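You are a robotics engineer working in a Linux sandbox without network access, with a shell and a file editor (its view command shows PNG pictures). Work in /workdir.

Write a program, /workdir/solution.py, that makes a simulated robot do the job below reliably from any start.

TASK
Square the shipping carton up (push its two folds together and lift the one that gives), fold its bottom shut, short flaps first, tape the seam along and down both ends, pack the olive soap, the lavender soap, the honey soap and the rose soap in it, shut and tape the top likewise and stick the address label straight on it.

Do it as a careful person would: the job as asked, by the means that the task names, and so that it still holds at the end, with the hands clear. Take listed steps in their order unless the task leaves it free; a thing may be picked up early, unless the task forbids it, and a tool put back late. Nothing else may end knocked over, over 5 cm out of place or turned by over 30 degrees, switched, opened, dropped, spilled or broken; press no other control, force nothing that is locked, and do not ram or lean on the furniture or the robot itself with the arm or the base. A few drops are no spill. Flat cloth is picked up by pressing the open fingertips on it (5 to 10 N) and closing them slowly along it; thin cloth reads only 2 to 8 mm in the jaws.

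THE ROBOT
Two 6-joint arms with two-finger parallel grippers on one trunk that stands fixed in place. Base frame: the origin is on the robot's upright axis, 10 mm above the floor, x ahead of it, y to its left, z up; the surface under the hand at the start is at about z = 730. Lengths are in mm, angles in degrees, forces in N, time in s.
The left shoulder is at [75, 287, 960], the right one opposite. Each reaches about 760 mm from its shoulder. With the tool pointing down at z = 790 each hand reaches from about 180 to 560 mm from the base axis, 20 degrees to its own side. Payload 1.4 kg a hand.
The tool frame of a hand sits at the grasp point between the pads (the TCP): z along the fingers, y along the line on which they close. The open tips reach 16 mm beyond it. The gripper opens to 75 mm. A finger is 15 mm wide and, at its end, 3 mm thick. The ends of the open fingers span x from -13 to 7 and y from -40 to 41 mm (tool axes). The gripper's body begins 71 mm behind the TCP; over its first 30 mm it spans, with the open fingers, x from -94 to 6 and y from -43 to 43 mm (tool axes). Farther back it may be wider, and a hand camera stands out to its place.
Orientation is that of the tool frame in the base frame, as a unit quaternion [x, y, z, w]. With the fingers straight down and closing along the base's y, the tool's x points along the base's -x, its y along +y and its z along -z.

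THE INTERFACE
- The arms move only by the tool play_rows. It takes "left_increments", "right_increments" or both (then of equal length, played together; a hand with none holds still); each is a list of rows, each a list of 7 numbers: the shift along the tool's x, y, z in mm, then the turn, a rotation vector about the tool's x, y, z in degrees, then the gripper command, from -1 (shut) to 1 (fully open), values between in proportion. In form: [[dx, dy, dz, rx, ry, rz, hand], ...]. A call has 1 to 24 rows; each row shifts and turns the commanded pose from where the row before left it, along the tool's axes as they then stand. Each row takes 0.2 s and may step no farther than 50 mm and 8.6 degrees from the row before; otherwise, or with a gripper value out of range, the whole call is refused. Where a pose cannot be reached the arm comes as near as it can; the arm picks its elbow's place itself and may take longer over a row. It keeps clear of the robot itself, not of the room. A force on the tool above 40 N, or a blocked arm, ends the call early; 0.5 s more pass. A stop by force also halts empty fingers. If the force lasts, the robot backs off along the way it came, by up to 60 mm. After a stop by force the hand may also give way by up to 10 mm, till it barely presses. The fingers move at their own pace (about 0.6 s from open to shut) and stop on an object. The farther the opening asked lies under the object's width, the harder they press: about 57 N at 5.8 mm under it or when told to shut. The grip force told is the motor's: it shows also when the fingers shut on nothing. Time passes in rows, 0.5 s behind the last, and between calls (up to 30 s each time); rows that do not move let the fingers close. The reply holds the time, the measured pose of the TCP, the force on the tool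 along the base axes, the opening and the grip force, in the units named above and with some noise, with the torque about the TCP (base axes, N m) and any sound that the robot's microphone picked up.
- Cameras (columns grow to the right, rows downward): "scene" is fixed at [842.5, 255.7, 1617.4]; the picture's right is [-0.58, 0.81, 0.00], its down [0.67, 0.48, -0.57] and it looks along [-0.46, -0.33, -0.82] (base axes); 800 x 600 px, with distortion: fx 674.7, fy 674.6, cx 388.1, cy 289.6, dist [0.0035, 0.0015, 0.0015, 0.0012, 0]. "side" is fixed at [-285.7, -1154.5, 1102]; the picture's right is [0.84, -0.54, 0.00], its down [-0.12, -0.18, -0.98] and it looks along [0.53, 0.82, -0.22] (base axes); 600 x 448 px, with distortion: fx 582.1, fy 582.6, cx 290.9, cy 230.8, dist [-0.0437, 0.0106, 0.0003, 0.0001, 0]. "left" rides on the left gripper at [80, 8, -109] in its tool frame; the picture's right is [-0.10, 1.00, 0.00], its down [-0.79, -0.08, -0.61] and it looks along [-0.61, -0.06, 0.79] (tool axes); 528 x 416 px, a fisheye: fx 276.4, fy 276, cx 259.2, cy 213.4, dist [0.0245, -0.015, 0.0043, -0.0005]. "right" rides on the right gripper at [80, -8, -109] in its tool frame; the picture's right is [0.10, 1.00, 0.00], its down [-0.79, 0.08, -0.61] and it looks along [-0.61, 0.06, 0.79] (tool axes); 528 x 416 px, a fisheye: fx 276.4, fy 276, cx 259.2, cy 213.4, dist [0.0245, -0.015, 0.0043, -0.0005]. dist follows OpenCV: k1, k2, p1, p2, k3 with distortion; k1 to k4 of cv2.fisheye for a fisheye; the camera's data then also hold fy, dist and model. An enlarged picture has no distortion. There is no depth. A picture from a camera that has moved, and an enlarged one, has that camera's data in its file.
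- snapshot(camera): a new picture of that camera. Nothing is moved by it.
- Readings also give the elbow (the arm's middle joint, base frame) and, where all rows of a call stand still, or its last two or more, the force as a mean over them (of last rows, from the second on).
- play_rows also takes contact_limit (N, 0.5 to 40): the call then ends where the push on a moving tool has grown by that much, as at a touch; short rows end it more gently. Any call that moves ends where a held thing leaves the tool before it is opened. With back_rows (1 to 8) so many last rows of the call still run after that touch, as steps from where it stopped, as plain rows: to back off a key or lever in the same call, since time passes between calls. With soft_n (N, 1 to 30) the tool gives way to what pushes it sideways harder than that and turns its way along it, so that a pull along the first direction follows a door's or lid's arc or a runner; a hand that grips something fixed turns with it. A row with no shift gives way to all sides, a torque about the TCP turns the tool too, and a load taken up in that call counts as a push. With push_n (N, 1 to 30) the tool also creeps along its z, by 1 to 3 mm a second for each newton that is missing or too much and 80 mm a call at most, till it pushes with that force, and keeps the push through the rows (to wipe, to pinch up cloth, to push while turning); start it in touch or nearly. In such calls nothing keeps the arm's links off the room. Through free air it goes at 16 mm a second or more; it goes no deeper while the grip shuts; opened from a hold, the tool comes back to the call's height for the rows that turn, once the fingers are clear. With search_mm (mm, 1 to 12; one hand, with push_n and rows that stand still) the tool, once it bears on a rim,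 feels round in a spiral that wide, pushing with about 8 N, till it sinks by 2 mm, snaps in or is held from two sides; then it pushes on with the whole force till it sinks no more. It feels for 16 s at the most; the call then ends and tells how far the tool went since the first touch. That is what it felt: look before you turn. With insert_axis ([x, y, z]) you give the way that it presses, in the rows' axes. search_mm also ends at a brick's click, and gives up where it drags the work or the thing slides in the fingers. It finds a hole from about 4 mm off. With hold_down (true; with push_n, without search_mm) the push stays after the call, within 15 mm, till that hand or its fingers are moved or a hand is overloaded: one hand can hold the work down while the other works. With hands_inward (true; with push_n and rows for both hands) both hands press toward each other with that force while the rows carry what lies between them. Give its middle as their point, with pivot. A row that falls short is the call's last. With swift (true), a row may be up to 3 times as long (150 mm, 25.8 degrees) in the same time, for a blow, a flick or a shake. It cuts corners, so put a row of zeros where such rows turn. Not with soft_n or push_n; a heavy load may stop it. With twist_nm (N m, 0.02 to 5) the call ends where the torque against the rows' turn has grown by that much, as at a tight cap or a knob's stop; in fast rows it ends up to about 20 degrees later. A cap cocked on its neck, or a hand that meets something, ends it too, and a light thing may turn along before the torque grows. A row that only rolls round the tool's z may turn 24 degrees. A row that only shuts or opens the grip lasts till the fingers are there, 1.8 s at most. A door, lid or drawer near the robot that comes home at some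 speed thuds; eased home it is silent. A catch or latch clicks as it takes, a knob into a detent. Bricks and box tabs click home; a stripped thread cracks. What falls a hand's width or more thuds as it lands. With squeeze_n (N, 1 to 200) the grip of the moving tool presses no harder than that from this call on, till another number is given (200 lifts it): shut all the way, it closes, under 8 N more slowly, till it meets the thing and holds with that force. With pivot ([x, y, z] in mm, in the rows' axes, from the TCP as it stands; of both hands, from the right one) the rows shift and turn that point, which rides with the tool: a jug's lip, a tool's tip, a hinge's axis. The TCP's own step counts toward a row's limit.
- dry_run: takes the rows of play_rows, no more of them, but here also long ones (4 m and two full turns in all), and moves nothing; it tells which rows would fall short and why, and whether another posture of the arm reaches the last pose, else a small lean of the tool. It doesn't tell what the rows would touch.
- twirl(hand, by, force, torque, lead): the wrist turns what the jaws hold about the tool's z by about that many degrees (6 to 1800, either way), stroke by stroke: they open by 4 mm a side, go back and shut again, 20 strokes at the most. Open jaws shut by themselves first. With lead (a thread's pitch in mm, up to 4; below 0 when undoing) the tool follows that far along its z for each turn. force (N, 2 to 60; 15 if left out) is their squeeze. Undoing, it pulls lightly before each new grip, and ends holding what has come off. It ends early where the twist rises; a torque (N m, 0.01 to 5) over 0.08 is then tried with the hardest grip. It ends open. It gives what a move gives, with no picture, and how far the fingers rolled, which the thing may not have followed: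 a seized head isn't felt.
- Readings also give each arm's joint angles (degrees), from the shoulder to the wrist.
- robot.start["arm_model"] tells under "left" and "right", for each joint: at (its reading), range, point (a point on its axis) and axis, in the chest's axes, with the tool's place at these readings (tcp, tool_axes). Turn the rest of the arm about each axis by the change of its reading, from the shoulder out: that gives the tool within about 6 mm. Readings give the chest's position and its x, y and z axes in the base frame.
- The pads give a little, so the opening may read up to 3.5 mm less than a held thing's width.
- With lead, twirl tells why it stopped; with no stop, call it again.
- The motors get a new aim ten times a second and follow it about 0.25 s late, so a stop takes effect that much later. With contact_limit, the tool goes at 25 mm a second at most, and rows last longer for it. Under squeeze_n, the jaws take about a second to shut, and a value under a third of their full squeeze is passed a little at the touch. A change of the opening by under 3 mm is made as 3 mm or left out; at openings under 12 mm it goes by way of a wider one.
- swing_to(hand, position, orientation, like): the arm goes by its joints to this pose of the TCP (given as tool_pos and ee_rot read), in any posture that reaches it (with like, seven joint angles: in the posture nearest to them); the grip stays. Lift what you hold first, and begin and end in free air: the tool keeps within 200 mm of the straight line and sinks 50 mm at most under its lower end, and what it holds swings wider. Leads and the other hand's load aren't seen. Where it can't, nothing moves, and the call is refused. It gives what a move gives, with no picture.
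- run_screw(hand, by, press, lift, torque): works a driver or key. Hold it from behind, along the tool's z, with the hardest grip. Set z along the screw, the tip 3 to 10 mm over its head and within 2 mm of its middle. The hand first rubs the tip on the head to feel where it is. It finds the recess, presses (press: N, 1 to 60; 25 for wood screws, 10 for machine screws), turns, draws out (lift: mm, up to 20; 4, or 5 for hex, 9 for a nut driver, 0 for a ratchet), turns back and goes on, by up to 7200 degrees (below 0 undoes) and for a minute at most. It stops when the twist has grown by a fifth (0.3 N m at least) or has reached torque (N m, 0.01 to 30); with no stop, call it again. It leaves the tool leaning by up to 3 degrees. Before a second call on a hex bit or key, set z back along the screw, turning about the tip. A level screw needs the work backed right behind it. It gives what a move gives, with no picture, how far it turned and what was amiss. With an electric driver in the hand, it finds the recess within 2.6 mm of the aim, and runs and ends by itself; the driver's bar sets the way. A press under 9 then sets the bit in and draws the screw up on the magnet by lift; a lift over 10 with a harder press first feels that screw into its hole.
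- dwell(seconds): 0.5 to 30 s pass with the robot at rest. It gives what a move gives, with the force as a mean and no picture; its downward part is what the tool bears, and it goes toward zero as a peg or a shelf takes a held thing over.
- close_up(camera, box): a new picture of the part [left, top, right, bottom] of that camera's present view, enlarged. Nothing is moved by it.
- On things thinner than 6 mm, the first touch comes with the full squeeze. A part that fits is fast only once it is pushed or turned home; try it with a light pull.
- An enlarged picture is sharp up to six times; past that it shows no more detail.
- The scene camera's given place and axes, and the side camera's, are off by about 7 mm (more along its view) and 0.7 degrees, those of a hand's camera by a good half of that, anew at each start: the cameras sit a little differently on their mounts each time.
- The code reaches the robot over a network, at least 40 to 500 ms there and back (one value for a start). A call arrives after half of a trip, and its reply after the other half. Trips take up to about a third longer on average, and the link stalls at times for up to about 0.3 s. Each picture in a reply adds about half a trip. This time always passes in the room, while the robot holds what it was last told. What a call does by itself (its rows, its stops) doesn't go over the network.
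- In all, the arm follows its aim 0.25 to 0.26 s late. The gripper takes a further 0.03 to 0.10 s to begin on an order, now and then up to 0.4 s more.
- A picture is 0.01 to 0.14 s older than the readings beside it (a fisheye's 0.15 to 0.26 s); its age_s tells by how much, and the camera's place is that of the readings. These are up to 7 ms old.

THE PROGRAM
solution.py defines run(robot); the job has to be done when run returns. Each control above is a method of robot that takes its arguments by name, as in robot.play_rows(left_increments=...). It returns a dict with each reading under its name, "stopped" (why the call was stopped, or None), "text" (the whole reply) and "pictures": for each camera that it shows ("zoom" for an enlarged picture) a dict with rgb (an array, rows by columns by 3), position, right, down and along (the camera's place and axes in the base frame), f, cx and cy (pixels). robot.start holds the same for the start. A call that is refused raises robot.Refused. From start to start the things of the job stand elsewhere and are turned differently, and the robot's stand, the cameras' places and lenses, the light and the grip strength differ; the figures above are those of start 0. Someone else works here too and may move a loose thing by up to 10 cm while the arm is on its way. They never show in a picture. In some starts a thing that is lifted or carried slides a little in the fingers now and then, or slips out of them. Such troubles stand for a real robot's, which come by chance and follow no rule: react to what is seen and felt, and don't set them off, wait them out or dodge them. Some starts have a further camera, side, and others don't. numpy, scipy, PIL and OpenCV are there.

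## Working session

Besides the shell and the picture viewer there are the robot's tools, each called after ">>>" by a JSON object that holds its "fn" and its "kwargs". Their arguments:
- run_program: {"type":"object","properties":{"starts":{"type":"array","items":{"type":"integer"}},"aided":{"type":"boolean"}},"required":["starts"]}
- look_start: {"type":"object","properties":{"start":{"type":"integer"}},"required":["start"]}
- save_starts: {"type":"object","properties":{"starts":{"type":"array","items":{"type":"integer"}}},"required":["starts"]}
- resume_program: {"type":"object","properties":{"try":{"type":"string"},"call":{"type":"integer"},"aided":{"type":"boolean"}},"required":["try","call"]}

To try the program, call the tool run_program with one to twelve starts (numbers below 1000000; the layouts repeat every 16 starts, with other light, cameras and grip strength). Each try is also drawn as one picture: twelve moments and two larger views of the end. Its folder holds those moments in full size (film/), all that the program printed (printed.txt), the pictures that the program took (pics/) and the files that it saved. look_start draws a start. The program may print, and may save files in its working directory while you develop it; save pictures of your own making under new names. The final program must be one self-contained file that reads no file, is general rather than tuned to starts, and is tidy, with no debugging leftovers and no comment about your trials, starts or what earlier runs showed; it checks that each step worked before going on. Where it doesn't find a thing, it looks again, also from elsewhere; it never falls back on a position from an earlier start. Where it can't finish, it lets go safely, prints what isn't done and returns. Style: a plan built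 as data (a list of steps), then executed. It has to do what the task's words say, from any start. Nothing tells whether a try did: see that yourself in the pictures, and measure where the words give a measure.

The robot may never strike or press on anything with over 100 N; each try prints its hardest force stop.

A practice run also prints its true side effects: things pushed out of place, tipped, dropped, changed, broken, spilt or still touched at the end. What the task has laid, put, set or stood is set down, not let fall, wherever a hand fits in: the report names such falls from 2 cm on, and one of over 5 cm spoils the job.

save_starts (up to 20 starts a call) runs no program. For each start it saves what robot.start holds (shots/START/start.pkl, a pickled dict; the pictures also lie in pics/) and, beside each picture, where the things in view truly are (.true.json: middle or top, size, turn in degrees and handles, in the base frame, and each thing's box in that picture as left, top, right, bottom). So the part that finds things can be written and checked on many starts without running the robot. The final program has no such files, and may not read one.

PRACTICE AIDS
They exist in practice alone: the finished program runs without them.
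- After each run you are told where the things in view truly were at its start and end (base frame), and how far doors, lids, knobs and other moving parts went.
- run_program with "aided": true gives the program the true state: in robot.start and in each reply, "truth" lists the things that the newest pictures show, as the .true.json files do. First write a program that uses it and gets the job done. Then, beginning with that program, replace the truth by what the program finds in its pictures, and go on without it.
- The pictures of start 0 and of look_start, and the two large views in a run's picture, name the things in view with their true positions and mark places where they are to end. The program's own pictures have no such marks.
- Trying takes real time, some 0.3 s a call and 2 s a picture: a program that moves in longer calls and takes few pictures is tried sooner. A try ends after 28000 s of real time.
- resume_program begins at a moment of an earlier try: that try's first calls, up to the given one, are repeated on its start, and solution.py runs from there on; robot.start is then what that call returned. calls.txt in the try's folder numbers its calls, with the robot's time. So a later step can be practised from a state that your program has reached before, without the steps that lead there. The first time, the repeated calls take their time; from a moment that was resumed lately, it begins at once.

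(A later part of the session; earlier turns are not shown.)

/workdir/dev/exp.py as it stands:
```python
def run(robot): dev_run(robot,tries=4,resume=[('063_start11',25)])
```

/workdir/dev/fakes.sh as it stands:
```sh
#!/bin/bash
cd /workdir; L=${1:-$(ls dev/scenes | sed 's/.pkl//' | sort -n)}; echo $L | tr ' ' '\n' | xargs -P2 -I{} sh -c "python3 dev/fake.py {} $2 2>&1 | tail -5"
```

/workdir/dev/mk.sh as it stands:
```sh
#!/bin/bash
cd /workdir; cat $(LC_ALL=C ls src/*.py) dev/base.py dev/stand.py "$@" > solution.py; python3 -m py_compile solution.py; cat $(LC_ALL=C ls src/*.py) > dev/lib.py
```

```bash
cd /workdir; cat src/eb_square.py; cat src/z_plan.py
```

```text
# ---------------------------------------------------------------- squaring the carton up

FLAT_BODY = lattice((-111, -121, 0), (261, 121, 10))
TUBE_BODY = lattice((-114, -121, 0), (114, 121, 158))
BOX_BODY = lattice((-114, -79, 0), (114, 79, 170))
ON_TOP = fingertips(Z, 25)
LIFT = ((2, 2), (10, 2), (10, 10), (16, 12), (8, 20), (4, 35), (2, 50), (2, 70), (2, 90))  # push, wall's angle
BEND = (97, 105, 115, 125, 133)
TUBE_HALF, BOX_HALF = 121, 85  # half the lying carton's depth, with its bottom open and shut


def leaning(out, tilt, across, stops, pitches):
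    """Ways along some x and z of a fingertip that closes across a fold, the hand leaning away from the carton."""
    return np.array([[touching(vec(x, 0, z), rotv(X * pitch) @ axes(-out * sn(tilt) - Z * cs(tilt), way * out), (0, way * across, 16))
                      for x, z in stops] for pitch in pitches for way in (1, -1)])


def leaning_dislike(ways):
    return 20 * np.abs(ways[:, 0, 1, 2])


def lift_ways(shear):
    """The outer one of the open fingers comes down beside the fold and leads it round."""
    x, z = 120 + 150 * cs(shear), 150 * sn(shear) - 5
    return leaning(X, 20, 39, [(x, z + 60), (x, z + 14), (x, z), (x - 3, z + 9 - 6 * sn(shear))]
                   + [(102 + 150 * cs(a), 4 + 150 * sn(a)) for a in (*(max(a, shear) for _, a in LIFT), *BEND)], (0, -8, 8))


HOLD_WAYS = leaning(-X, 28, 3, ((-135, 60), (-124, 14), (-124, 0), (-118, 1)), (0, -8, 8, 16))
LIFT_WAYS = lift_ways(2)


def tipped(angle, back, half=TUBE_HALF):
    """The lying carton on its way up onto its far end, drawn back so that it comes to stand short of where it lay."""
    return shift(0, -(half + 79 + back) * step(angle, 20, 60), 0) @ turn(X, -angle, (0, half, 0))


def stand_ways(half):
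    """Ways to hook the upper long flap, pinch it and bring it up; where each leaves the carton; how much it is disliked."""
    stops = [(0, 65, 0, 36), (0, 65, 12, -12), (10, 65, 20, -12), (13, 65, 13, -12), (17, 65, 5, -12), (20, 65, 0, -12)]
    stops += [(a, 90 - a, 0, -12) for a in range(30, 91, 10)] + [(90, 0, 0, 36)]  # carton's angle, hand's tilt, the edge in its axes
    for pitch, way, place, back in product(range(-45, 46, 9), (1, -1), (0, -25, 25), (0, 35, 70)):
        path = np.array([touching(apply(tipped(a, back, half), (place, -half, 156)),
                                  axes(Y * sn(tilt) - Z * cs(tilt), way * Y) @ rotv(Y * pitch), (-8, -way * across, deep))
                         for a, tilt, across, deep in stops])
        standing = block(shift(0, -back, 0), (-114, -79, 0), (114, 79, 2 * half))
        if (distance(apply(path[-2], PALM[:, :3]), [standing]) - PALM[:, 3]).min() > 10:
            yield path, shift(0, -back, 0), abs(pitch) / 7 + abs(place) / 8 + back / 35


STAND_WAYS = {half: [np.array(part) for part in zip(*stand_ways(half))] for half in (TUBE_HALF, BOX_HALF)}


def stand_way(job, lying, half, without=()):
    ways, ends, dislike = STAND_WAYS[half]
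    overhang = -job.scene.inland(carried(lying @ ends, BOX_BODY)).min(1)
    side, k = job.either_hand(lying @ ways[:, (0, 1, 5, 9, 12, 13)], "the upper flap", 45,
                              dislike + 30 * step(overhang, -10, 40), without)
    return side, lying @ ways[k], lying @ ends[k]


def dragged(start, end, share):
    """The flat carton on its way from one pose to another, turning about its middle."""
    return blend(start @ shift(75), end @ shift(75), share) @ shift(-75)


def drag_way(rig, side, start, end, places):
    """The easiest way for a fingertip that presses on the flat carton while it goes from one pose to another."""
    presses = np.concatenate([shift(x, y, 8 + min(5, (x + 110) / 30)) @ ON_TOP[::5] for x, y in product(places, (0, -35, 35))])
    stops = [shift(0, 0, 45) @ start] + [dragged(start, end, s) for s in np.linspace(0, 1, 5)] + [shift(0, 0, 45) @ end]
    return Room(rig.table, rig.solids("carton"), push=-6 * Z).choose(
        side, stops @ presses[:, None], "the flat carton", judged=(1, 3, 5), dislike=30 * presses[:, 2, 2] - np.abs(presses[:, 0, 3] - 75) / 40)


def drag_ways(rig, start, site):
    """Both hands' ways as far toward the site as they can go; else one hand's, which brings the carton nearer to the other."""
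    for share in (1.06, 0.6, 0.3):
        with suppress(Trouble):
            return {side: drag_way(rig, side, start, dragged(start, site, share), places)
                    for side, places in zip(SIDES, ((-60, -10), (210, 160)))}
    side = min(SIDES, key=lambda side: from_base(side, start @ shift(75)))
    nearer = pose(70 * unit((400, -50, rig.table) - apply(start, (75, 0, 0)))) @ start
    return {side: drag_way(rig, side, start, nearer, (75,))}


def drag_flat(job):
    """Slide the flat carton, under the fingertips, to where it is to be squared up."""
    rig, site = job.rig, job.sites["square"]
    for allowed in np.linspace(1, 1.6, 7):
        gap, angle = apart(job.lying, site)
        if job.shear > 20 or gap < 15 * allowed and angle < 5 * allowed:
            return
        paths = drag_ways(rig, job.lying, site)
        job.approach(paths, 0)
        rig.move({side: path[1] for side, path in paths.items()}, speed=50)
        for part in (1, slice(2, -1)):
            rig.move({side: path[part] for side, path in paths.items()}, speed=60, spin=20,
                     push={side: (-6 * Z, TIP) for side in paths})
        rig.ease_off(*paths)
        rig.move({side: path[-1] for side, path in paths.items()})
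        side, path = paths.popitem()
        job.note_tube(path[-2] @ inv(path[1]) @ job.lying, 2)
        job.see_carton()
    raise Trouble("the flat carton does not follow the fingers")


def square_up(job):
    """Push the two folds together, lift the one that gives, and take it well past upright, so that it springs back square."""
    if job.shear > 76:
        return
    if job.attempt:
        drag_flat(job)
    rig, lying, flat = job.rig, job.lying, job.shear < 15
    room, along = Room(rig.table, rig.solids("carton")), lying[:3, 0]
    hold = room.choose("left", lying @ HOLD_WAYS, "the fold", dislike=leaning_dislike(HOLD_WAYS))
    lift = room.choose("right", lying @ lift_ways(2 if flat else job.shear), "the fold", 75, dislike=leaning_dislike(LIFT_WAYS))
    job.approach({"left": hold, "right": lift}, {"left": 0, "right": 75})
    rig.move({"left": hold[1], "right": lift[1]}, speed=80)
    hold = shift(0, 0, rig.feel_table("left", hold[2])) @ hold
    rig.move({"left": hold[3]}, speed=20)
    if flat:
        lift = shift(0, 0, rig.feel_table("right", lift[2]) + (0, 1.5, -1.5)[job.attempt % 3]) @ lift
    rig.move({"right": lift[3]}, speed=20)
    for T, (force, angle) in zip(lift[4:], LIFT):
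        force = force if flat or angle > job.shear else 2
        rig.move({"left": hold[3], "right": T}, speed=50,
                 push={"left": (0.7 * force * along - 6 * Z, TIP), "right": (-force * along, TIP)})
        log_lift(job, lift, angle)
    bend = lift[-len(BEND):]
    weight = {"right": (-5 * Z, (0, 39 * np.sign(bend[0][:3, 1] @ along), 16))}  # keeps the carton from sliding
    rig.move({"right": bend[0]}, speed=30, push=weight)
    show(rig, 'pressed', 'right')
    rig.move({"left": hold[1::-1]})
    job.note_tube(lying, 97)
    job.free("left", bend)
    rig.move({"right": bend}, speed=50, push=weight)
    rig.rest(2.0)
    DEV(job, 'bent', 'right')
    rig.move({"right": [*shift(0, 0, 3) @ bend[::-1], shift(0, 0, 70) @ bend[0]]}, speed=70)
    job.note_tube(lying, 85)
    job.free("right")
    job.see_carton(["left"])
    check(job.shear > 76, "the carton does not stay square" if job.shear > 15 else "the fold has not given")


def lift_flap(job, lying, half):
    """Stand the lying carton up by its upper flap; tells where it should then be."""
    rig = job.rig
    side, path, box = stand_way(job, lying, half)
    job.approach({side: path}, 45)
    rig.move({side: path[1:3]}, speed=60)
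    for T, opening in zip(path[3:], (30, 15, 0)):
        rig[side].opening = opening
        rig.move({side: T}, speed=60, squeeze_n=200)
    DEV(job, 'pinched', [side])
    check(rig[side].width > 1, "the flap is not in the fingers")
    rig.move({side: path[6:-1]}, speed=100)
    rig.grip({side: 30})
    rig.move({side: path[-1]})
    return box


def stand_up(job):
    """Stand the squared carton on its top flaps."""
    if job.box is None:
        job.box, job.rim = lift_flap(job, job.lying, TUBE_HALF), RIM_BOTTOM_UP
        job.see_carton()


# ---------------------------------------------------------------- the plan

def shutting(end):
    return [(f"fold the first short {end} flap", fold_short, 0), (f"fold the second short {end} flap", fold_short, 2),
            (f"fold the long {end} flaps", fold_long), (f"tape the {end}", tape)]


PLAN = [
    ("find the things", look_round),
    ("choose where to work", choose_sites),
    ("move the soaps out of the way", make_room),
    ("look at the flat carton", Job.see_carton),
    ("slide the flat carton within reach", drag_flat),
    ("square the carton up", square_up),
    ("stand the carton bottom up", stand_up),
    ("bring the carton before the hands", tow_box, "work"),
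    *shutting("bottom"),
    ("roll the carton onto its side", roll_box),
    ("stand the carton on its bottom", right_box),
    ("bring the carton near the soaps", tow_box, "pack"),
    *[(f"pack soap {count} of 4", pack, count) for count in (1, 2, 3, 4)],
    ("bring the carton back before the hands", tow_box, "work"),
    *shutting("top"),
    ("put the tape gun back", return_gun),
    ("stick the label on", stick_label),
    ("smooth the label down", smooth_label),
]
TRIES = 6


def withdraw(job, side):
    """Stop pressing or pinching, and draw a hand back from whatever it is near."""
    rig, hand = job.rig, job.rig[side]
    if hand.holds in ("gun", *SOAPS) and hand.width < 15:
        lost = hand.pose @ hand.held
        job.scene.note(hand.holds, pose((*lost[:2, 3], rig.table), rotv(Z * heading(lost[:3, 0]))))
        hand.release()
    rig.ease_off(side)
    if not hand.holds and hand.opening < hand.width - 1:
        rig.grip({side: min(hand.width + 25, 75)})
    if Room(rig.table, rig.solids()).clearance(side, inverse(side, hand.pose)[0], hand.width, hand.load) < 20:
        rig.move({side: [shift(0, 0, up) @ hand.goal @ shift(0, 0, -30) for up in (10, 70)]}, speed=60)


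def put_down(job, side):
    if job.rig[side].holds == "gun":
        put_gun_down(job)
    elif job.rig[side].holds in SOAPS:
        put_soap_back(job, side)


def let_go(job):
    """Leave everything standing by itself, with both hands up and away."""
    sides = sorted(SIDES, key=lambda side: bool(job.rig[side].holds))
    for do, side in [(withdraw, side) for side in sides] + [(do, side) for side in sides for do in (put_down, Job.free)]:
        with suppress(Trouble, job.rig.robot.Refused):
            do(job, side)


def carry_out(job, what, do, *arguments):
    """Try a step until it has worked, looking afresh after each mishap; tells whether it has."""
    for job.attempt in range(TRIES):
        try:
            if job.attempt and job.lying is not None:
                job.see_carton(worked=[0, 1, 2, 3] * (job.rim != RIM_SIDE))
            do(job, *arguments)
            return True
        except Exception as mishap:
            print(f"Could not {what}: {mishap}")
            DEV_MISHAP(job, mishap)
            let_go(job)
    return False


def run(robot):
    job = Job(robot)
    for k, planned in enumerate(PLAN):
        if not carry_out(job, *planned):
            print("Not done:", "; ".join(what for what, *_ in PLAN[k:]))
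            return
    let_go(job)
    print("The carton is packed, taped and labelled.")
```

```bash
cd /workdir; dev/mk.sh dev/exp.py; (SHOW=FAIL dev/fakes.sh > /tmp/fakes.txt 2>&1 &) ; cat src/b_rig.py src/e_job.py
```

```text
# ---------------------------------------------------------------- the robot

FELL_SHORT = r"(left|right) hand out of reach.*?row (\d+).*?short by ([\d.]+) mm and ([\d.]+) degrees"


def camera_pose(picture):
    R = np.column_stack([picture["right"], picture["down"], picture["along"]])
    return pose(picture["position"], Rotation.from_matrix(R).as_matrix())


class View:
    """A picture together with the place and lens of its camera."""

    def __init__(self, picture, place):
        self.rgb = np.ascontiguousarray(picture["rgb"])
        self.place = place
        self.focal = vec(picture["f"], picture.get("fy", picture["f"]))
        self.centre = vec(picture["cx"], picture["cy"])
        self.fisheye = picture.get("model") == "fisheye"
        self.dist = picture.get("dist")

    def stretch(self, t):
        k = self.dist
        return 1 + t**2 * (k[0] + t**2 * (k[1] + t**2 * (k[2] + t**2 * k[3])))

    def project(self, points):
        p = apply(inv(self.place), points)
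        if self.fisheye:
            r = np.maximum(np.hypot(p[..., 0], p[..., 1]), 1e-9)
            t = np.minimum(np.arctan2(r, p[..., 2]), 1.7)
            scale = t * self.stretch(t) / r
        else:
            scale = 1 / np.maximum(p[..., 2], 1.0)
        return p[..., :2] * scale[..., None] * self.focal + self.centre

    def own_rays(self, pixels):
        a = (np.asarray(pixels, float) - self.centre) / self.focal
        r = np.maximum(np.linalg.norm(a, axis=-1, keepdims=True), 1e-9)
        t = np.arctan(r)
        if self.fisheye:
            for _ in range(8):
                t = r / self.stretch(t)
        return np.concatenate([a / r * np.sin(t), np.cos(t)], axis=-1)

    def rays(self, pixels):
        return self.own_rays(pixels) @ self.place[:3, :3].T

    def on_level(self, pixels, z):
        d = self.rays(pixels)
        return self.place[:3, 3] + d * (z - self.place[2, 3]) / np.minimum(d[..., 2:], -1e-3)

    def sample(self, points, image=None):
        """Colours (or another layer's values) seen at a 2-D array of points; zero outside the picture."""
        uv = self.project(points).astype(np.float32)
        return cv2.remap(self.rgb if image is None else image, uv[..., 0], uv[..., 1], cv2.INTER_LINEAR)


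class Hand:
    """One arm: what it was last told, and how its true pose differs from the motors' readings."""

    def __init__(self, side, reading):
        self.side = side
        ZERO_ERRORS[side] = np.zeros(6)
        self.mount = None
        self.mount_error = self.base_error = np.eye(4)
        self.note(reading)
        self.aim, self.astray = self.read, False
        self.pressing_at = None
        self.opening = self.width
        self.release()

    def take(self, name, held, weight, middle, balls):
        """Note a thing in the fingers: its pose in the tool's axes, and its weight, middle and bulk in its own."""
        self.holds, self.held = name, held
        self.burden = (weight * Z, apply(held, middle))
        self.load = np.c_[apply(held, balls[:, :3]), balls[:, 3]]

    def release(self):
        self.take(None, np.eye(4), 0, TIP, NO_LOAD)

    def note(self, reading):
        side = self.side
        self.joints = joints_read(side, reading)
        self.read = forward(side, self.joints)
        self.read[:3, 3] = reading[side + "_tool_pos"]
        self.force = vec(*reading.get(side + "_mean force", reading[side + "_wrist_force"]))
        self.moment = vec(*reading[side + "_moment"])
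        self.width = reading[side + "_gripper_width"]

    def give_up_aim(self):
        self.aim, self.pressing_at, self.astray = self.read, None, True

    def row(self, A, B):
        step = inv(A) @ B
        return [float(v) for v in (*step[:3, 3], *logr(step[:3, :3]), np.clip(self.opening / 37.5 - 1, -1, 1))]

    def to_true(self, T):
        q = inverse(self.side, T)[0]
        return self.base_error @ forward(self.side, q + ZERO_ERRORS[self.side] + sag(self.side, q))

    def to_read(self, T):
        q = inverse(self.side, inv(self.base_error) @ T)[0] - ZERO_ERRORS[self.side]
        return forward(self.side, np.clip(q - sag(self.side, q), JOINT_LOW - 1, JOINT_HIGH + 1))

    @property
    def pose(self):
        return self.to_true(self.read)

    @property
    def goal(self):
        return self.to_true(self.aim) if self.pressing_at is None else self.pressing_at


class Rig:
    """Moves the hands through true poses, round what is known to stand on the table, and takes pictures."""

    def __init__(self, robot):
        self.robot = robot
        self.hands = {side: Hand(side, robot.start) for side in SIDES}
        self.reply = robot.start
        self.table = 740.0
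        self.things = {}

    def __getitem__(self, side):
        return self.hands[side]

    def note(self, reply, touch=False, moving=()):
        """Take in the readings. After a stop, the robot goes on from where the stopped hand is."""
        self.reply, stopped = reply, reply["stopped"]
        for hand in self.hands.values():
            hand.note(reply)
        if stopped and not touch:
            for side in SIDES:
                self[side].astray = True
                if side in stopped or side in moving:
                    self[side].give_up_aim()
            raise Trouble(stopped)

    def solids(self, *without):
        return [BEAM, MAST] + [solid for name, own in self.things.items() if name not in without for solid in own]

    def room(self, side, *without, more=()):
        """What one hand has to keep clear of: the table, the things on it and the other arm."""
        other = self[OTHER[side]]
        return Room(self.table, self.solids(*without) + list(more), sweep(other.side, [other.pose], other.width, other.load))

    def move(self, paths, speed=150.0, spin=40.0, push=None, **options):
        """Take each hand through its poses (mm and degrees a second), exerting the forces in push on the way.

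        Tells whether it ended at a touch that was asked for; any other stop is a trouble."""
        hands, ahead = [self[side] for side in paths], []
        for hand in hands:
            path = np.reshape(paths[hand.side], (-1, 4, 4))
            hand.pressing_at = path[-1]
            forces, at = (push or {}).get(hand.side, (np.zeros(3), TIP))
            ahead.append([hand.to_read(lean(hand.side, T, [(F, at), hand.burden]))
                          for T, F in zip(path, np.broadcast_to(forces, (len(path), 3)))])
        ahead = [[own[min(k, len(own) - 1)] for own in ahead] for k in range(max(map(len, ahead)))]
        stuck = 0
        while ahead:
            aims = [[hand.aim for hand in hands]]
            for target in ahead:
                legs = list(zip(aims[-1], target))
                spans = np.array([apart(*leg) for leg in legs]) / (0.2 * min(speed, 240), 0.2 * min(spin, 42))
                n = max(1, math.ceil(spans.max() - 1e-6))
                aims += [[blend(*leg, (i + 1) / n) for leg in legs] for i in range(n)]
            done, short = self.play(hands, aims[:25], options)
            if self.reply["stopped"]:
                return True
            ahead = aims[done + 1:]
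            if short:
                ahead, stuck = ahead[2:] or ahead[-1:], stuck + 1
            if stuck > 6:
                for hand in hands:
                    hand.pressing_at = hand.pose
                raise Trouble("an arm cannot follow its way")
        return False

    def play(self, hands, aims, options):
        """One call. Tells how many rows were played, and whether the last of them fell short."""
        parts = list(zip(*aims))
        rows = {hand.side + "_increments": [hand.row(A, B) for A, B in zip(part, part[1:])] for hand, part in zip(hands, parts)}
        self.note(self.robot.play_rows(**rows, **options), "contact_limit" in options, [hand.side for hand in hands])
        short = {side: rest for side, *rest in re.findall(FELL_SHORT, self.reply["text"])}
        done = max((int(row) for row, *_ in short.values()), default=len(aims) - 1)
        for hand, part in zip(hands, parts):
            hand.aim = part[done]
            if self.reply["stopped"]:
                hand.aim, hand.pressing_at = self.nearest(part, hand.read), None
            elif hand.side in short:
                missing = vec(*short[hand.side][1:]).sum() / (sum(apart(part[done - 1], part[done])) + 1e-6)
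                hand.aim, hand.astray = blend(part[done], part[done - 1], min(missing, 1)), True
        return done, bool(short)

    @staticmethod
    def nearest(part, T):
        between = [blend(A, B, s) for A, B in zip(part, part[1:]) for s in np.linspace(0, 1, 12)]
        return min(between, key=lambda A: sum(apart(A, T)))

    def swing(self, goals, **options):
        """Go through the poses by the joints."""
        stages = {side: inverse(side, np.array([self[side].goal, *np.reshape(T, (-1, 4, 4))]))[0]
                  for side, T in goals.items()}
        paths = {side: [] for side in goals}
        for k in range(min(map(len, stages.values())) - 1):
            n, worst = 1, 1.0
            while worst >= 1:
                n = math.ceil(n * worst)
                legs = {side: forward(side, np.linspace(q[k], q[k + 1], n + 1)) for side, q in stages.items()}
                worst = max((vec(*apart(A, B)) / (45, 8)).max() for leg in legs.values() for A, B in zip(leg, leg[1:]))
            for side, leg in legs.items():
                paths[side] += list(leg[1:])
        return self.move(paths, **{"speed": 240, "spin": 42, **options})

    def travel(self, side, T, *without):
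        """Go to a pose in free air by a way that is clear."""
        hand = self[side]
        self.swing({side: self.room(side, *without).route(side, hand.goal, T, max(hand.opening, hand.width), hand.load)})
        if vec(*apart(hand.pose, T)) @ (1, 2) > 40:
            hand.give_up_aim()
            raise Trouble(f"the {side} hand has not got where it should")
        if hand.astray:
            with suppress(self.robot.Refused):
                self.note(self.robot.swing_to(hand=side, position=hand.aim[:3, 3].tolist(), like=joints_told(side, hand.joints),
                                              orientation=Rotation.from_matrix(hand.aim[:3, :3]).as_quat().tolist()))
                hand.astray = False

    def feel_table(self, side, T):
        """Lower a hand that is over a pose in which it should just touch; tells how much higher it does."""
        hand = self[side]
        for _ in range(4):
            touched = self.move({side: shift(0, 0, -14) @ T}, speed=20, contact_limit=4)
            if not touched or hand.pose[2, 3] < T[2, 3] + 6:
                break
        return hand.pose[2, 3] - T[2, 3]

    def ease_off(self, *sides):
        self.move({side: self[side].goal for side in sides}, speed=80)

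    def grip(self, openings, squeeze=200):
        for side, opening in openings.items():
            self[side].opening = opening
        rows = {side + "_increments": [self[side].row(np.eye(4), np.eye(4))] * 2 for side in openings}
        self.note(self.robot.play_rows(**rows, squeeze_n=squeeze))

    def rest(self, seconds=0.5):
        self.note(self.robot.dwell(seconds=seconds))

    def look(self, side, box=None):
        if box is None:
            picture = self.robot.snapshot(camera=side)["pictures"][side]
        else:
            picture = self.robot.close_up(camera=side, box=[int(v) for v in box])["pictures"]["zoom"]
        hand = self[side]
        read = camera_pose(picture) @ inv(hand.mount)
        view = View(picture, hand.to_true(read) @ hand.mount @ hand.mount_error)
        view.side, view.read = side, read
        view.arms = {own.side: (own.joints, own.width, own.load) for own in self.hands.values()}
        return view


# ---------------------------------------------------------------- what is known of the work

SIGHTS = np.array([turn(Z, way) @ turn(X, -90 - steep) @ turn(Z, roll) @ shift(0, 0, -1) @ turn(X, -14)
                   for way in range(0, 360, 15) for steep in (30, 42, 54, 66, 78) for roll in range(-90, 91, 30)])
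RESTS = np.array([(out, back, 110, 65, 0, 0) for out in (0, -20, 15, -40) for back in (-20, -35)])  # the right arm's


class Job:
    def __init__(self, robot):
        self.rig = Rig(robot)
        self.scene = Scene(self.rig)
        self.lying, self.shear = None, 2
        self.box, self.rim, self.flaps = None, None, [0, 0, 0, 0]
        self.sites, self.gun_home, self.attempt = {}, None, 0
        self.packed, self.handled = [], None
        self.peeled, self.label = None, None

    def look(self, side):
        view, hand = self.rig.look(side), self.rig[side]
        note_robot(view, hand.mount @ hand.mount_error)
        view.tints = tints(view, self.scene.casts[side])
        return view

    def sight(self, side, points, steep, far, earlier, toward):
        """The best pose from which a hand's camera sees some points, and how much it is disliked."""
        rig, hand, room = self.rig, self.rig[side], self.rig.room(side)
        cameras = np.concatenate([SIGHTS] * 3)
        reach = np.repeat(vec(1, 0.85, 1.2) * far, len(SIGHTS))
        dislike = np.abs(np.degrees(np.arcsin(cameras[:, 2, 3])) - steep) / 4 + np.abs(reach - far) / 40
        dislike -= 25 * cameras[:, :3, 3] @ toward
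        cameras[:, :3, 3] = points.mean(0) + cameras[:, :3, 3] * reach[:, None]
        poses = cameras @ inv(hand.mount)
        q, margin = inverse(side, poses)
        q, poses, eyes, dislike = (a[margin > 4] for a in (q, poses, cameras[:, :3, 3], dislike))
        if not len(q):
            return np.inf, side, None
        screens = [solid for own in rig.things.values() if distance(points, own).min() > 12 for solid in own]
        unseen = hidden(eyes, points, room.other[0][0], room.other[1] + 10)
        unseen |= entry(eyes[:, None], points - eyes[:, None], screens) < 1
        clearance = room.clearance(side, q, 75, hand.load)
        dislike += np.abs(q - hand.joints).max(1) / 30 + 20 * unseen.mean(1) + np.maximum(0, 45 - clearance) / 3
        dislike += 1000 * (clearance < 12) + sum(15 * step(np.linalg.norm(eyes - view.place[:3, 3], axis=1), 250, 50)
                                                 for view in earlier)
        return dislike.min(), side, poses[dislike.argmin()]

    def watch(self, sides, points, steep=60, far=380, earlier=(), toward=(0, 0, 0)):
        """A picture of some points by one of the given hands, from elsewhere than some earlier ones."""
        rig = self.rig
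        sights = [self.sight(side, np.array(points), steep, far, earlier, vec(*toward)) for side in sides]
        dislike, side, T = min(sights, key=lambda sight: sight[0])
        check(dislike < 500, "no camera gets a good view")
        rig.travel(side, T)
        if rig[side].opening < 70 and not rig[side].holds:
            rig.grip({side: 75})
        rig.rest()
        return self.look(side)

    def free(self, side, coming=()):
        """Take a hand up and out of the other's way, also of some poses that the other is going to take."""
        rig, hand, other = self.rig, self.rig[side], self.rig[OTHER[side]]
        poses = forward(side, RESTS * (1 if side == "right" else vec(-1, 1, 1, 1, 1, 1)))
        centres, radii = sweep(other.side, [other.pose, *coming], 75, other.load)
        marks = sum(Room(rig.table, rig.solids(), (centres, radii + margin)).ease(side, poses[:, None], 75, hand.load)
                    for margin in (0, 50))
        rest = poses[(marks - np.arange(len(poses))).argmax()]
        if sum(apart(rest, hand.goal)) > 5:
            rig.travel(side, rest)

    def approach(self, paths, opening):
        """Bring hands to the beginnings of their paths; any other hand gets out of the way."""
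        rig = self.rig
        for side in SIDES:
            other = OTHER[side]
            if side not in paths or other in paths and rig.room(other, *rig.things).ease(other, [paths[other][:1]])[0] < 15:
                self.free(side, paths[other])
        rig.grip(opening if isinstance(opening, dict) else dict.fromkeys(paths, opening))
        for side, path in paths.items():
            rig.travel(side, path[0])

    def either_hand(self, paths, what, opening, dislike, without=()):
        """The hand and the number of the path that are easiest, of some paths at the carton.

        A rehearsal, which leaves some things out, asks for a margin that the work itself may use up."""
        room = Room(self.rig.table, self.rig.solids("carton", *without))
        marks = np.array([room.ease(side, paths, opening) for side in SIDES])
        check(marks.max() > (1 if without else -6), f"no hand has a clear way to {what}")
        side, k = np.unravel_index(np.where(marks < 1, marks - 999, marks - dislike).argmax(), marks.shape)
        return SIDES[side], k

    def seek(self, name, sides=SIDES):
        """Find a rigid thing again: where it last was, then from elsewhere, then all over the table."""
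        scene, views = self.scene, []
        points = np.vstack([corners(solid) for solid in moved(KINDS[name].solids, scene[name])])
        for far in (330, 400):
            views.append(self.watch(sides, points, 68, far, views))
            if scene.find(name, views, scene[name]):
                return True
        views += [self.watch(SIDES, [(450, y, self.rig.table)], 66, 420) for y in (250, 0, -250, -500)]
        return scene.find(name, views)

    def see(self, name, sides=SIDES):
        check(self.seek(name, sides), f"the {name} is not to be seen")

    def hover(self, side, name, grasp, opening):
        """Go over a thing, ready to take it, and see from there that it still lies where it did."""
        rig, scene, before = self.rig, self.scene, self.scene[name]
        rig[side].opening = opening
        rig.travel(side, shift(0, 0, 60) @ before @ grasp)
        rig.rest()
        check(scene.find(name, [self.look(side)], before), f"the {name} is no longer under the hand")
        if name in SOAP_HUES and apart(before, scene[name])[1] > 90:
            scene.note(name, scene[name] @ turn(Z, 180))
        gap, angle = apart(before, scene[name])
        check(gap < 15 and angle < 10, f"the {name} has been moved")

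    def note_tube(self, lying, shear):
        self.lying, self.shear = lying, shear
        self.rig.things["carton"] = tube_solids(lying, shear)

    def note_box(self, box=None, flaps=None, shear=None):
        self.box = self.box if box is None else box
        self.flaps = self.flaps if flaps is None else list(flaps)
        self.shear = shear or self.shear
        self.rig.things["carton"] = carton_solids(self.box, self.rim, self.flaps, self.shear)

    def see_carton(self, sides=SIDES, worked=(), doubt=lambda: False):
        """Find the carton again, lying or standing, and the angles of the flaps that were worked on."""
        views = []
        for allowed in (0.12, 0.2, 0.3):
            before = self.lying if self.box is None else self.box
            if self.box is None:
                points = np.vstack([corners(solid) for solid in tube_solids(self.lying, self.shear)])
                views.append(self.watch(sides, points, 55, 420, views, -0.4 * self.lying[:3, 1]))
            else:
                self.note_box()
                points = apply(self.box, [(x, y, self.rim) for x in (-110, 0, 110) for y in (-75, 75)])
                views.append(self.watch(sides, points, earlier=views))
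            layers = self.scene.layers("carton", views, card_look, points.mean(0))
            if self.box is None:
                *state, shown, amiss = fit_tube(views, layers, self.lying, self.shear)
                log_carton(self, views, state, shown, amiss, worked)
                self.note_tube(*state)
            else:
                *state, shown, amiss = fit_box(views, layers, self.box, self.rim, self.flaps, self.shear, worked)
                log_carton(self, views, state, shown, amiss, worked)
                self.note_box(*state)
            surprise = vec(*apart(before, state[0])) @ (1, 2) > 60 or len(views) == 1 and doubt()
            if shown > 0.4 and amiss < allowed * shown and not surprise:
                return views
        raise Trouble("the carton is not to be made out")
```

```bash
cd /workdir; cat src/de_carton.py src/h_turn.py; cat dev/base.py
```

```text
# ---------------------------------------------------------------- the opened carton
# Lying, it keeps the flat carton's frame. Standing, its frame lies on the table under its middle, x along the seam. Flaps 0 to 3 stand at +x, +y, -x and -y.

RIM_BOTTOM_UP, RIM_UPRIGHT = 167.0, 95.0  # heights of the long flaps' upper creases
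RIM_SIDE = 158.0  # its height when it lies on a side with the bottom shut
CREASES = [turn(Z, 180 + 90 * k) @ (shift(-75, 0, 0) if k % 2 else shift(-110, 0, -4)) for k in range(4)]
FLAP_HALVES = (72, 107) * 2


def tube_solids(lying, shear):
    """The carton lying on a long wall, with its short walls at an angle to the table."""
    top = lying @ shift(150 * cs(shear), 0, 4 + 150 * sn(shear))
    return [block(place, (-111, -121, 0), (111, 121, 4)) for place in (lying, top)] + [
        block(lying @ shift(110 * s, 0, 4) @ turn(Y, -shear), (0, -117, 0), (150, 117, -4 * s)) for s in (-1, 1)]


def fit_tube(views, layers, lying, shear):
    def shape(values):
        return [[corners(solid) for solid in tube_solids(slid(lying, values), max(2, values[3]))]]

    values, shown, amiss = fit(views, [layers], shape, (0, 0, 0, shear), (16, 16, 8, 12), 110)
    return slid(lying, values), max(2, values[3]), shown, amiss


def flap_frame(box, k, rim, shear=90):
    """The middle of a flap's crease, x inward and z up."""
    askew = shift(75 - 75 * sn(shear), 75 * cs(shear), 0) if k % 2 else turn(Z, shear - 90)
    return box @ shift(0, 0, rim) @ CREASES[k] @ askew


def flap_solids(box, rim, angles, shear=90):
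    return [block(flap_frame(box, k, rim, shear) @ turn(Y, angle), (-4, -half, 0), (0, half, 75))
            for k, (angle, half) in enumerate(zip(angles, FLAP_HALVES))]


def wall_solids(box, rim, shear=90):
    return [block(flap_frame(box, k, rim, shear), (-4, -half - 7, 4 - rim), (0, half + 7, 0)) for k, half in enumerate(FLAP_HALVES)]


def carton_solids(box, rim, angles, shear=90):
    """The room that the carton takes up: its body, then its flaps."""
    if rim == RIM_SIDE:
        return [block(box, (-114, -85, 0), (114, 85, rim))]
    return [block(box, (-114, -79, 0), (114, 79, rim))] + flap_solids(box, rim, angles, shear)


def card_solids(box, rim, angles, shear):
    """The card that it is made of; standing on its top flaps, it lets the table show through."""
    if rim != RIM_BOTTOM_UP:
        return carton_solids(box, rim, angles)
    return wall_solids(box, rim, shear) + flap_solids(box, rim, angles, shear)


def flap_angles(views, layers, box, rim, angles, shear, worked):
    """For the flaps that were worked on, the angles that go best with the outline and the edges in the pictures."""
    windows = [Window(view, layer, apply(box, (0, 0, rim)), 230) for view, layer in zip(views, layers)]
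    expected, angles = angles, list(angles)
    for k in worked * 2:
        half, crease = FLAP_HALVES[k], flap_frame(box, k, rim, shear)
        solids = wall_solids(box, rim, shear) + flap_solids(box, rim, angles, shear)
        rest = [corners(solid) for solid in card_solids(box, rim, angles, shear)]
        del solids[k - 4], rest[k - 4]
        masks = [without_edges(view, solids) for view in views]

        def score(angle):
            flap = crease @ turn(Y, angle)
            outline = apply(flap, [(-2, -half, 0), (-2, -half, 75), (-2, half, 75), (-2, half, 0)])
            edges = np.stack([outline[:-1], outline[1:]], 1)
            total = -40 * math.sqrt(abs(angle - expected[k]) + 8)
            for view, w, mask in zip(views, windows, masks):
                facing = step(abs(flap[:3, 0] @ unit(w.eye - flap[:3, 3])), 0.1, 0.4)
                total += w.weight * (w.cover([*rest, outline]) - 0.2).sum()
                total += 8 * facing * edge_support(view, mask, edges, solids)
            return total

        angles[k] = max(range(-50, 94, 2), key=score)
    return angles


def fit_box(views, layers, box, rim, angles, shear, worked):
    """The standing carton's pose, flaps and shear near the given ones, and the shares of its outline for and against them."""
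    def state(values):
        bent = np.minimum(angles + free @ values[4:], np.maximum(angles, 0))  # An inward lean hardly shows in the outline.
        return slid(box, values), rim, bent, shear + loose * values[3]

    def shape(values):
        return [[corners(solid) for solid in card_solids(*state(values))]]

    loose = rim == RIM_BOTTOM_UP and angles[3] < 35
    for steps in (16, 4):
        angles = np.where(np.abs(angles) < 12, 0, angles)
        free = np.eye(4)[:, np.abs(angles) < 35]
        count = free.shape[1]
        values, shown, amiss = fit(views, [layers], shape, np.zeros(4 + count), steps * vec(1, 1, *[0.5] * (2 + count)), 100,
                                   vec(0, 0, 0, 5, *[60] * count))
        box, _, angles, shear = state(values)
        angles = flap_angles(views, layers, box, rim, angles, shear, worked)
    return box, angles, shear, shown, amiss


# ---------------------------------------------------------------- turning the carton over

END_TIPS = {side: pose(114 * out) @ fingertips(out, 8) for side, out in zip(SIDES, (-X, X))}
AXLE = vec(0, -50, 108)  # held here between two fingertips, the carton swings round by its own weight
ROLL = np.array([shift(0, y, 108 * cs(a) + 129 * sn(a) + clear) @ turn(X, -a) @ pose(-AXLE) for a, y, clear in
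                 ((0, -50, 0), (25, -58, 5), (50, -68, 14), (63, -31, 8), (76, 5, 5), (90, 40, 2))])
ROLL_STOPS = np.array([pose(apply(T, AXLE), rotv(X * a)) for T, a in zip(ROLL, (22, 0, -22, -22, -22, -22))])
ROLLED = shift(0, 17, 0)
ROLL_ROOM = carried(ROLL, BOX_BODY[::2]).reshape(-1, 3)


def clasp_ways(rig, boxes, stops, without=()):
    """Ways for two fingertips that take the carton by its ends and lead the line between them through some poses."""
    rooms = [Room(rig.table, rig.solids("carton", *without) + [block(box, (-98, -79, 0), (98, 79, 171))])
             for box in (boxes[0], *boxes, boxes[-1])]
    paths = {}
    for side, out in zip(SIDES, (-X, X)):
        ways = np.array([stops[0] @ pose(24 * out), *stops, stops[-1] @ pose(24 * out)]) @ END_TIPS[side][:, None]
        keep = inverse(side, ways)[1].min(1) > 1
        marks = np.min([room.ease(side, ways[keep, k:k + 1]) for k, room in enumerate(rooms)], axis=0)
        check(marks.max(initial=0) > 6, f"no clear way leads the {side} hand to the carton's end")
        paths[side] = ways[keep][(np.where(marks > 6, marks, -99) - 15 * END_TIPS[side][keep, :3, 2] @ out).argmax()]
    return paths


def clasp(job, boxes, stops):
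    rig, paths = job.rig, clasp_ways(job.rig, boxes, stops)
    along = np.array([stops[0], *stops, stops[-1]])[:, :3, 0]
    job.approach(paths, 0)
    for part, force, speed in ((1, 0, 40), (1, 9, 20), (slice(2, -1), 9, 60), (-2, 0, 40), (-1, 0, 80)):
        pushes = {side: (s * force * along[part], TIP) for side, s in zip(SIDES, (1, -1))}
        poses = {side: path[part].copy() for side, path in paths.items()}
        for side in SIDES:
            poses[side][..., :3, 3] += pushes[side][0] / 3
        rig.move(poses, speed=speed, spin=30, push=pushes)
        if speed == 60: DEV(job, 'clasp', SIDES, stops[-1][:3, 3], 550)


def shove_way(box, target, held=AXLE):
    boxes = np.array([blend(box, target, s) for s in (0, 0.5, 1)])
    return boxes, boxes @ pose(held)


def rehearse_turn(job, box, without=()):
    check(distance(apply(box, ROLL_ROOM), job.rig.solids("carton", *without)).min() > 10, "there is no room to roll the carton")
    clasp_ways(job.rig, box @ ROLL, box @ ROLL_STOPS, without)
    stand_way(job, box @ ROLLED, BOX_HALF, without)


def shove_box(job):
    """Slide the carton to where it can be turned over, unless it stands there."""
    for _ in range(3):
        with suppress(Trouble):
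            return rehearse_turn(job, job.box)
        clasp(job, *shove_way(job.box, job.sites["turn"]))
        job.box = job.sites["turn"]
        job.see_carton()
    raise Trouble("the carton does not follow the hands")


def see_stance(job):
    """Tell by the tape on its end which way up the carton is."""
    job.see_carton()
    for side, out in (("right", 1), ("left", -1))[::1 - 2 * (job.attempt % 2)]:
        with suppress(Trouble):
            points = apply(job.box, [(114 * out, y, z) for y in (-50, 50) for z in (25, 145)])
            view = job.watch([side], points, 35, 300, toward=out * job.box[:3, 0])
            shares = {rim: taped_share(view, job.box @ bottom @ end_face(90 - 90 * out), (12, 20, 28)) for rim, bottom in
                      ((RIM_BOTTOM_UP, shift(0, 0, 171)), (RIM_SIDE, shift(0, 85, 79) @ turn(X, -90)), (RIM_UPRIGHT, turn(X, 180)))}
            record(job, 'stance', [view])
            if max(shares.values()) > 0.6:
                job.rim = max(shares, key=lambda rim: (shares[rim], rim == job.rim))
                return job.note_box(flaps=[90 * (job.rim == RIM_BOTTOM_UP)] * 4)
    raise Trouble("it is not to be seen which way up the carton is")


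def roll_box(job):
    """Roll the carton onto its side, its opening toward the robot."""
    if job.rim != RIM_BOTTOM_UP:
        return
    shove_box(job)
    clasp(job, job.box @ ROLL, job.box @ ROLL_STOPS)
    job.box, job.rim, job.shear = job.box @ ROLLED, RIM_SIDE, 90
    see_stance(job)
    check(job.rim != RIM_BOTTOM_UP, "the carton has not rolled")


def right_box(job):
    """Stand the carton on its shut bottom."""
    if job.rim == RIM_SIDE:
        job.box, job.rim = lift_flap(job, job.box, BOX_HALF), RIM_UPRIGHT
        see_stance(job)
    check(job.rim == RIM_UPRIGHT, "the carton has not come upright")

import pickle, time, os, sys, traceback
np.set_printoptions(precision=1, suppress=True, linewidth=200)
_LOG = open('log.txt', 'w') if not os.environ.get('OFFLINE') else sys.stdout
def log(*a):
    print(*a, file=_LOG); _LOG.flush()

class Spy:
    """dev wrapper: counts calls, keeps truth, saves debug pictures"""
    def __init__(s, robot):
        s.r=robot; s.start=robot.start; s.Refused=robot.Refused; s.n=0; s.T={}; s.k=0; s.cams={}; s.moved=-1; s.see(robot.start)
    def see(s,r):
        for t in r.get('truth',[]): s.T[t['name'].replace('shipping carton','').strip() or 'front wall']=dict(t,n=s.n)
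    def __getattr__(s,name):
        def call(**kw):
            s.n+=1; r=getattr(s.r,name)(**kw); s.see(r)
            if name=='play_rows': s.moved=s.n
            if name in('play_rows','dwell'):
                extra=[l for l in r['text'].split('\n') if not l.startswith(('left_','right_','chest','time_s','left joints','right joints','stops so far','hardest'))]
                if extra and 'as much as was asked' not in extra[0]: log(f'  [{s.n}]',' / '.join(extra).replace(' hand out of reach, approached as far as the arm can',' SHORT').replace('the arm would meet the ','').replace('the force on the tool changed by as much as was asked','touch').split('; the commanded pose')[0][:150])
            return r
        return call
    def zoom(s, cam, p, size, tag=''):
        if cam not in s.cams: s.cams[cam] = s.start['pictures'][cam] if cam in s.start['pictures'] else s.snapshot(camera=cam)['pictures'][cam]
        c = s.cams[cam]; d = np.asarray(p) - c['position']; z = d @ c['along']
        u, v = c['cx'] + c['f'] * (d @ c['right'])/z, c['cy'] + c['f'] * (d @ c['down'])/z; r = c['f'] * size / z / 2
        H,W=c['rgb'].shape[:2]; r=min(r,W/2-2); u=np.clip(u,r,W-r); v=np.clip(v,.75*r,H-.75*r)
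        s.save(s.close_up(camera=cam,box=[int(a) for a in (u - r, v - .75 * r, u + r, v + .75 * r)])['pictures']['zoom']['rgb'],cam+'_'+tag)
    def save(s,rgb,tag):
        cv2.imwrite(f'{s.k:03d}_{tag}.png',rgb[...,::-1]); s.k+=1
    def carton(s, tag=''):
        f=s.T.get('front wall',{}); g=lambda n:f"{s.T[n]['now']:.0f}" if n in s.T and s.T[n]['n']>=s.n-1 else '?'
        log('  T',tag, *([I(f['centre']), f['yaw'], f['tilt']] if f.get('n',-9)>=s.n-1 else []),'W',g('left wall'),g('back wall'),*[e[0]+' '+','.join(g(f'{k} {e} flap') for k in ('left','right','front','back')) for e in ('bottom','top')])
def I(v): return ','.join(str(int(round(a))) for a in v)
def show(rig,tag,hs=SIDES):
    log(f'[{rig.robot.n}]',tag,*[f"|{h[0]} {I(rig[h].pose[:3,3])} e{I(rig[h].read[:3,3]-rig[h].aim[:3,3])} {apart(rig[h].read,rig[h].aim)[1]:.0f}d F{I(rig[h].force)} M{I(rig[h].moment*100)} w{rig[h].width}" for h in ([hs] if isinstance(hs,str) else hs)])
def keep(rig,name,**more):
    rig.rest()
    pickle.dump(dict(hands={h:vars(rig[h]) for h in SIDES},zero=ZERO_ERRORS,table=rig.table,things=rig.things,T=rig.robot.T,cams=rig.robot.cams,n=rig.robot.n,**more),open(name+'.pkl','wb'))
def load(robot,path):
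    d=pickle.load(open('/workdir/runs/'+path+'.pkl','rb')); spy=Spy(robot); spy.T={**d['T'],**spy.T}; spy.n=d['n']; spy.cams=d['cams']; rig=Rig(spy)
    for h in SIDES: vars(rig[h]).update(d['hands'][h])
    ZERO_ERRORS.update(d.get('zero') or {h:d['hands'][h]['offsets'] for h in SIDES})
    if 'zero' not in d: JOINT_GIVE[:]=(0,.1,.1,.4,.4,.4); JOINT_PLAY[:]=0
    rig.table=d.get('table',733); rig.things=d.get('things',{})
    return rig,spy,d
tip=touching
def true_things(rig):
    for n,t in rig.robot.T.items():
        if 'soap' in n or 'feeder' in n:
            s=vec(*t['size'])/2; rig.things[n]=[block(pose(t['centre'],rotv(Z*t['yaw'])),-s,s)]
def box_frame(spy,zt=733):
    f=spy.T['front wall']; new=lambda n:spy.T[n]['n']>=spy.n-1
    a,b=('front wall','back wall') if new('back wall') and new('front wall') else ('left wall','right wall')
    if not (new(a) and new(b)): log('  STALE')
    c=(vec(*spy.T[a]['centre'])+spy.T[b]['centre'])/2
    return pose((c[0],c[1],zt),rotv(Z*f['yaw']))
```

```bash
cd /workdir; cat dev/stand.py; cat runs/070_start64/log.txt | head -40; grep -n "felt\|^#4\|^#5\|^#6\|lift\|drag" runs/068_start68/log.txt | head -40
```

```text
OFFLINE=bool(os.environ.get('OFFLINE')); PICS=True
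def state_of(job): return dict({k:v for k,v in vars(job).items() if k not in('rig','scene')},scene={k:v for k,v in vars(job.scene).items() if k!='rig'})
def record(job,kind,views,**more):
    if OFFLINE: return
    spy=job.rig.robot; V=[]
    for v in views: d={k:a for k,a in vars(v).items() if k not in('tints','clear','sparse_rays')}; d['rgb']=cv2.imencode('.png',v.rgb)[1]; V.append(d)
    pickle.dump(dict(kind=kind,views=V,T={n:t for n,t in spy.T.items() if t['n']>spy.moved},allT=spy.T,state=state_of(job),zero=ZERO_ERRORS,table=job.rig.table,things=job.rig.things,hands={h:vars(job.rig[h]) for h in SIDES},**more),open(f'rec_{spy.n:04d}_{kind}.pkl','wb'))
JOB=[None]
def rel(A,B): T=inv(A)@B; return I([*T[:2,3],wrap(heading(T[:3,0]),180)])
def log_fit(scene,name,views,near,place,shown,amiss):
    if near is not None: record(JOB[0],name,views,near=near,place=place); log(f'  [{scene.rig.robot.n}] {name} {views[-1].side[0]} d {rel(near,place)} q {shown*100:.0f}/{amiss*100:.0f}')
    elif shown<.38 or amiss>.1: log('  weak',name,round(shown,2),round(amiss,2))
def log_carton(job,views,state,shown,amiss,worked):
    record(job,'carton',views,got=state,worked=worked); old=job.lying if job.box is None else job.box; spy=job.rig.robot; T={n:t for n,t in spy.T.items() if t['n']>spy.moved}; tr=''
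    if job.box is None: tr=[T[n]['now'] for n in('left wall','right wall') if n in T][:1]
    else:
        tr=['?']*4
        for n,t in T.items():
            if ('bottom' if job.rim>130 else 'top')+' flap' in n: tr[int(round(heading(apply(inv(state[0]),t['pivot']))/90))%4]=f"{t['now']:.0f}"
        tr=','.join(tr)+f' sh {state[2]:.0f}/'+''.join([f"{T[n]['now']:.0f}" for n in('left wall','right wall') if n in T][:1])
    log(f'  [{spy.n}] carton {views[-1].side[0]} {I(state[0][:2,3])},{heading(state[0][:3,0]):.0f} d {rel(old,state[0])} a {I(np.ravel(state[1]))} true {tr} q {shown*100:.0f}/{amiss*100:.0f}')
def log_held(job,view,values,shown,amiss):
    record(job,'held',[view]); log(f'  [{job.rig.robot.n}] held',I(10*values),f'q {shown*100:.0f}/{amiss*100:.0f}')
def log_roller(job,top,stops):
    h=job.rig['right']; p=apply(h.pose@h.held,ROLLER)
    if len(stops)>1: log('   roller',I(apply(inv(top),p)-(stops[-1][0],0,stops[-1][1])),'at',I(stops[-1]))
    if len(stops)==2: DEV(job,'roll',(),p,380)
def DEV(job,tag,hs=(),p=None,size=480,cam='scene'):
    rig=job.rig
    if OFFLINE: return
    if hs: show(rig,tag,hs)
    if PICS and job.lying is not None: rig.robot.zoom(cam,(apply(job.lying,(60,0,60)) if job.box is None else apply(job.box,(0,0,job.rim))) if p is None else p,size,tag.split()[0])
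def keep_job(job,name): keep(job.rig,name,state=state_of(job))
def load_job(robot,path):
    rig,spy,d=load(robot,path); z=dict(ZERO_ERRORS); job=Job(spy); ZERO_ERRORS.update(z); job.rig=job.scene.rig=rig; st=dict(d['state']); vars(job.scene).update(st.pop('scene')); vars(job).update(st); return job
def dev_run(robot,first=0,last=99,path=None,tries=1,resume=()):
    if robot.start['time_s']>1:
        def miss(p): d=pickle.load(open(f'/workdir/runs/{p[0]}/s{p[1]}.pkl','rb')); return sum(np.linalg.norm(d['hands'][h]['read'][:3,3]-robot.start[h+'_tool_pos']) for h in SIDES)
        path,first=min(resume,key=miss)
    global TRIES; TRIES=tries
    job=JOB[0]=load_job(robot,f'{path}/s{first}') if path else Job(Spy(robot))
    for k,(what,do,*args) in list(enumerate(PLAN))[first:last]:
        if k>first: keep_job(job,f's{k}')
        log(f'#{k} [{job.rig.robot.n}] {job.rig.reply["time_s"]:.0f}s',what)
        if not carry_out(job,what,do,*args): log('GAVE UP'); return
    if k+1==len(PLAN): let_go(job); DEV(job,'done',(),None,400)
    keep_job(job,f's{k+1}'); log(f'#{k+1} [{job.rig.robot.n}] end')
def DEV_MISHAP(job,e):
    log(f'TROUBLE [{job.rig.robot.n}]',str(e)[:110] if isinstance(e,Trouble) else traceback.format_exc()[-900:],'@'+'>'.join(f'{x.name}' for x in traceback.extract_tb(e.__traceback__)[1:-1])); DEV(job,'fail')
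def log_lift(job,lift,angle):
    if OFFLINE or angle>35: return
    r=job.rig; L=inv(job.lying); p=apply(L@r['right'].pose,(0,39*np.sign(lift[0][:3,1]@job.lying[:3,0]),16))
    log('   lift',angle,'r',I(p),'F',I(L[:3,:3]@r['right'].force),'l',I(apply(L@r['left'].pose,TIP)),'felt',round(apply(L@lift[2],(0,39*np.sign(lift[0][:3,1]@job.lying[:3,0]),16))[2],1))
    if os.environ.get('LIFTPIC') and angle in(2,12,35): DEV(job,'lift',(),apply(job.lying,(200,0,30)),300)
#5 [94] 161s square the carton up
   lift 2 r 245,-7,13 F -1,0,0 l -118,0,-1 felt 3.0
   lift 2 r 203,-17,25 F 0,-1,0 l -98,10,8 felt 3.0
   lift 10 r 202,-18,45 F 2,4,-2 l -98,10,8 felt 3.0
   lift 12 r 171,-24,63 F 2,3,-1 l -77,17,21 felt 3.0
   lift 20 r 201,-15,67 F 3,3,-1 l -101,6,5 felt 3.0
   lift 35 r 206,-8,95 F 0,1,-2 l -111,4,0 felt 3.0
[116] pressed |r 418,-190,918 e-2,-2,1 0d F2,1,0 M-3,1,2 w74.7
[120] bent |r 393,-110,880 e-3,-3,2 0d F0,0,1 M3,1,0 w74.7
  [127] carton l 402,-158,-79 d 22,-4,-4 a 95 true [2.0] q 69/26
  [130] carton l 394,-167,-72 d 7,-10,6 a 104 true [2.0] q 68/29
  [133] carton l 406,-155,-76 d -8,15,-4 a 96 true [2.0] q 62/31
TROUBLE [133] the carton is not to be made out @square_up
GAVE UP
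13:#4 [81] 168s slide the flat carton within reach
19:#5 [134] 284s square the carton up
31:#6 [218] 455s stand the carton bottom up
```

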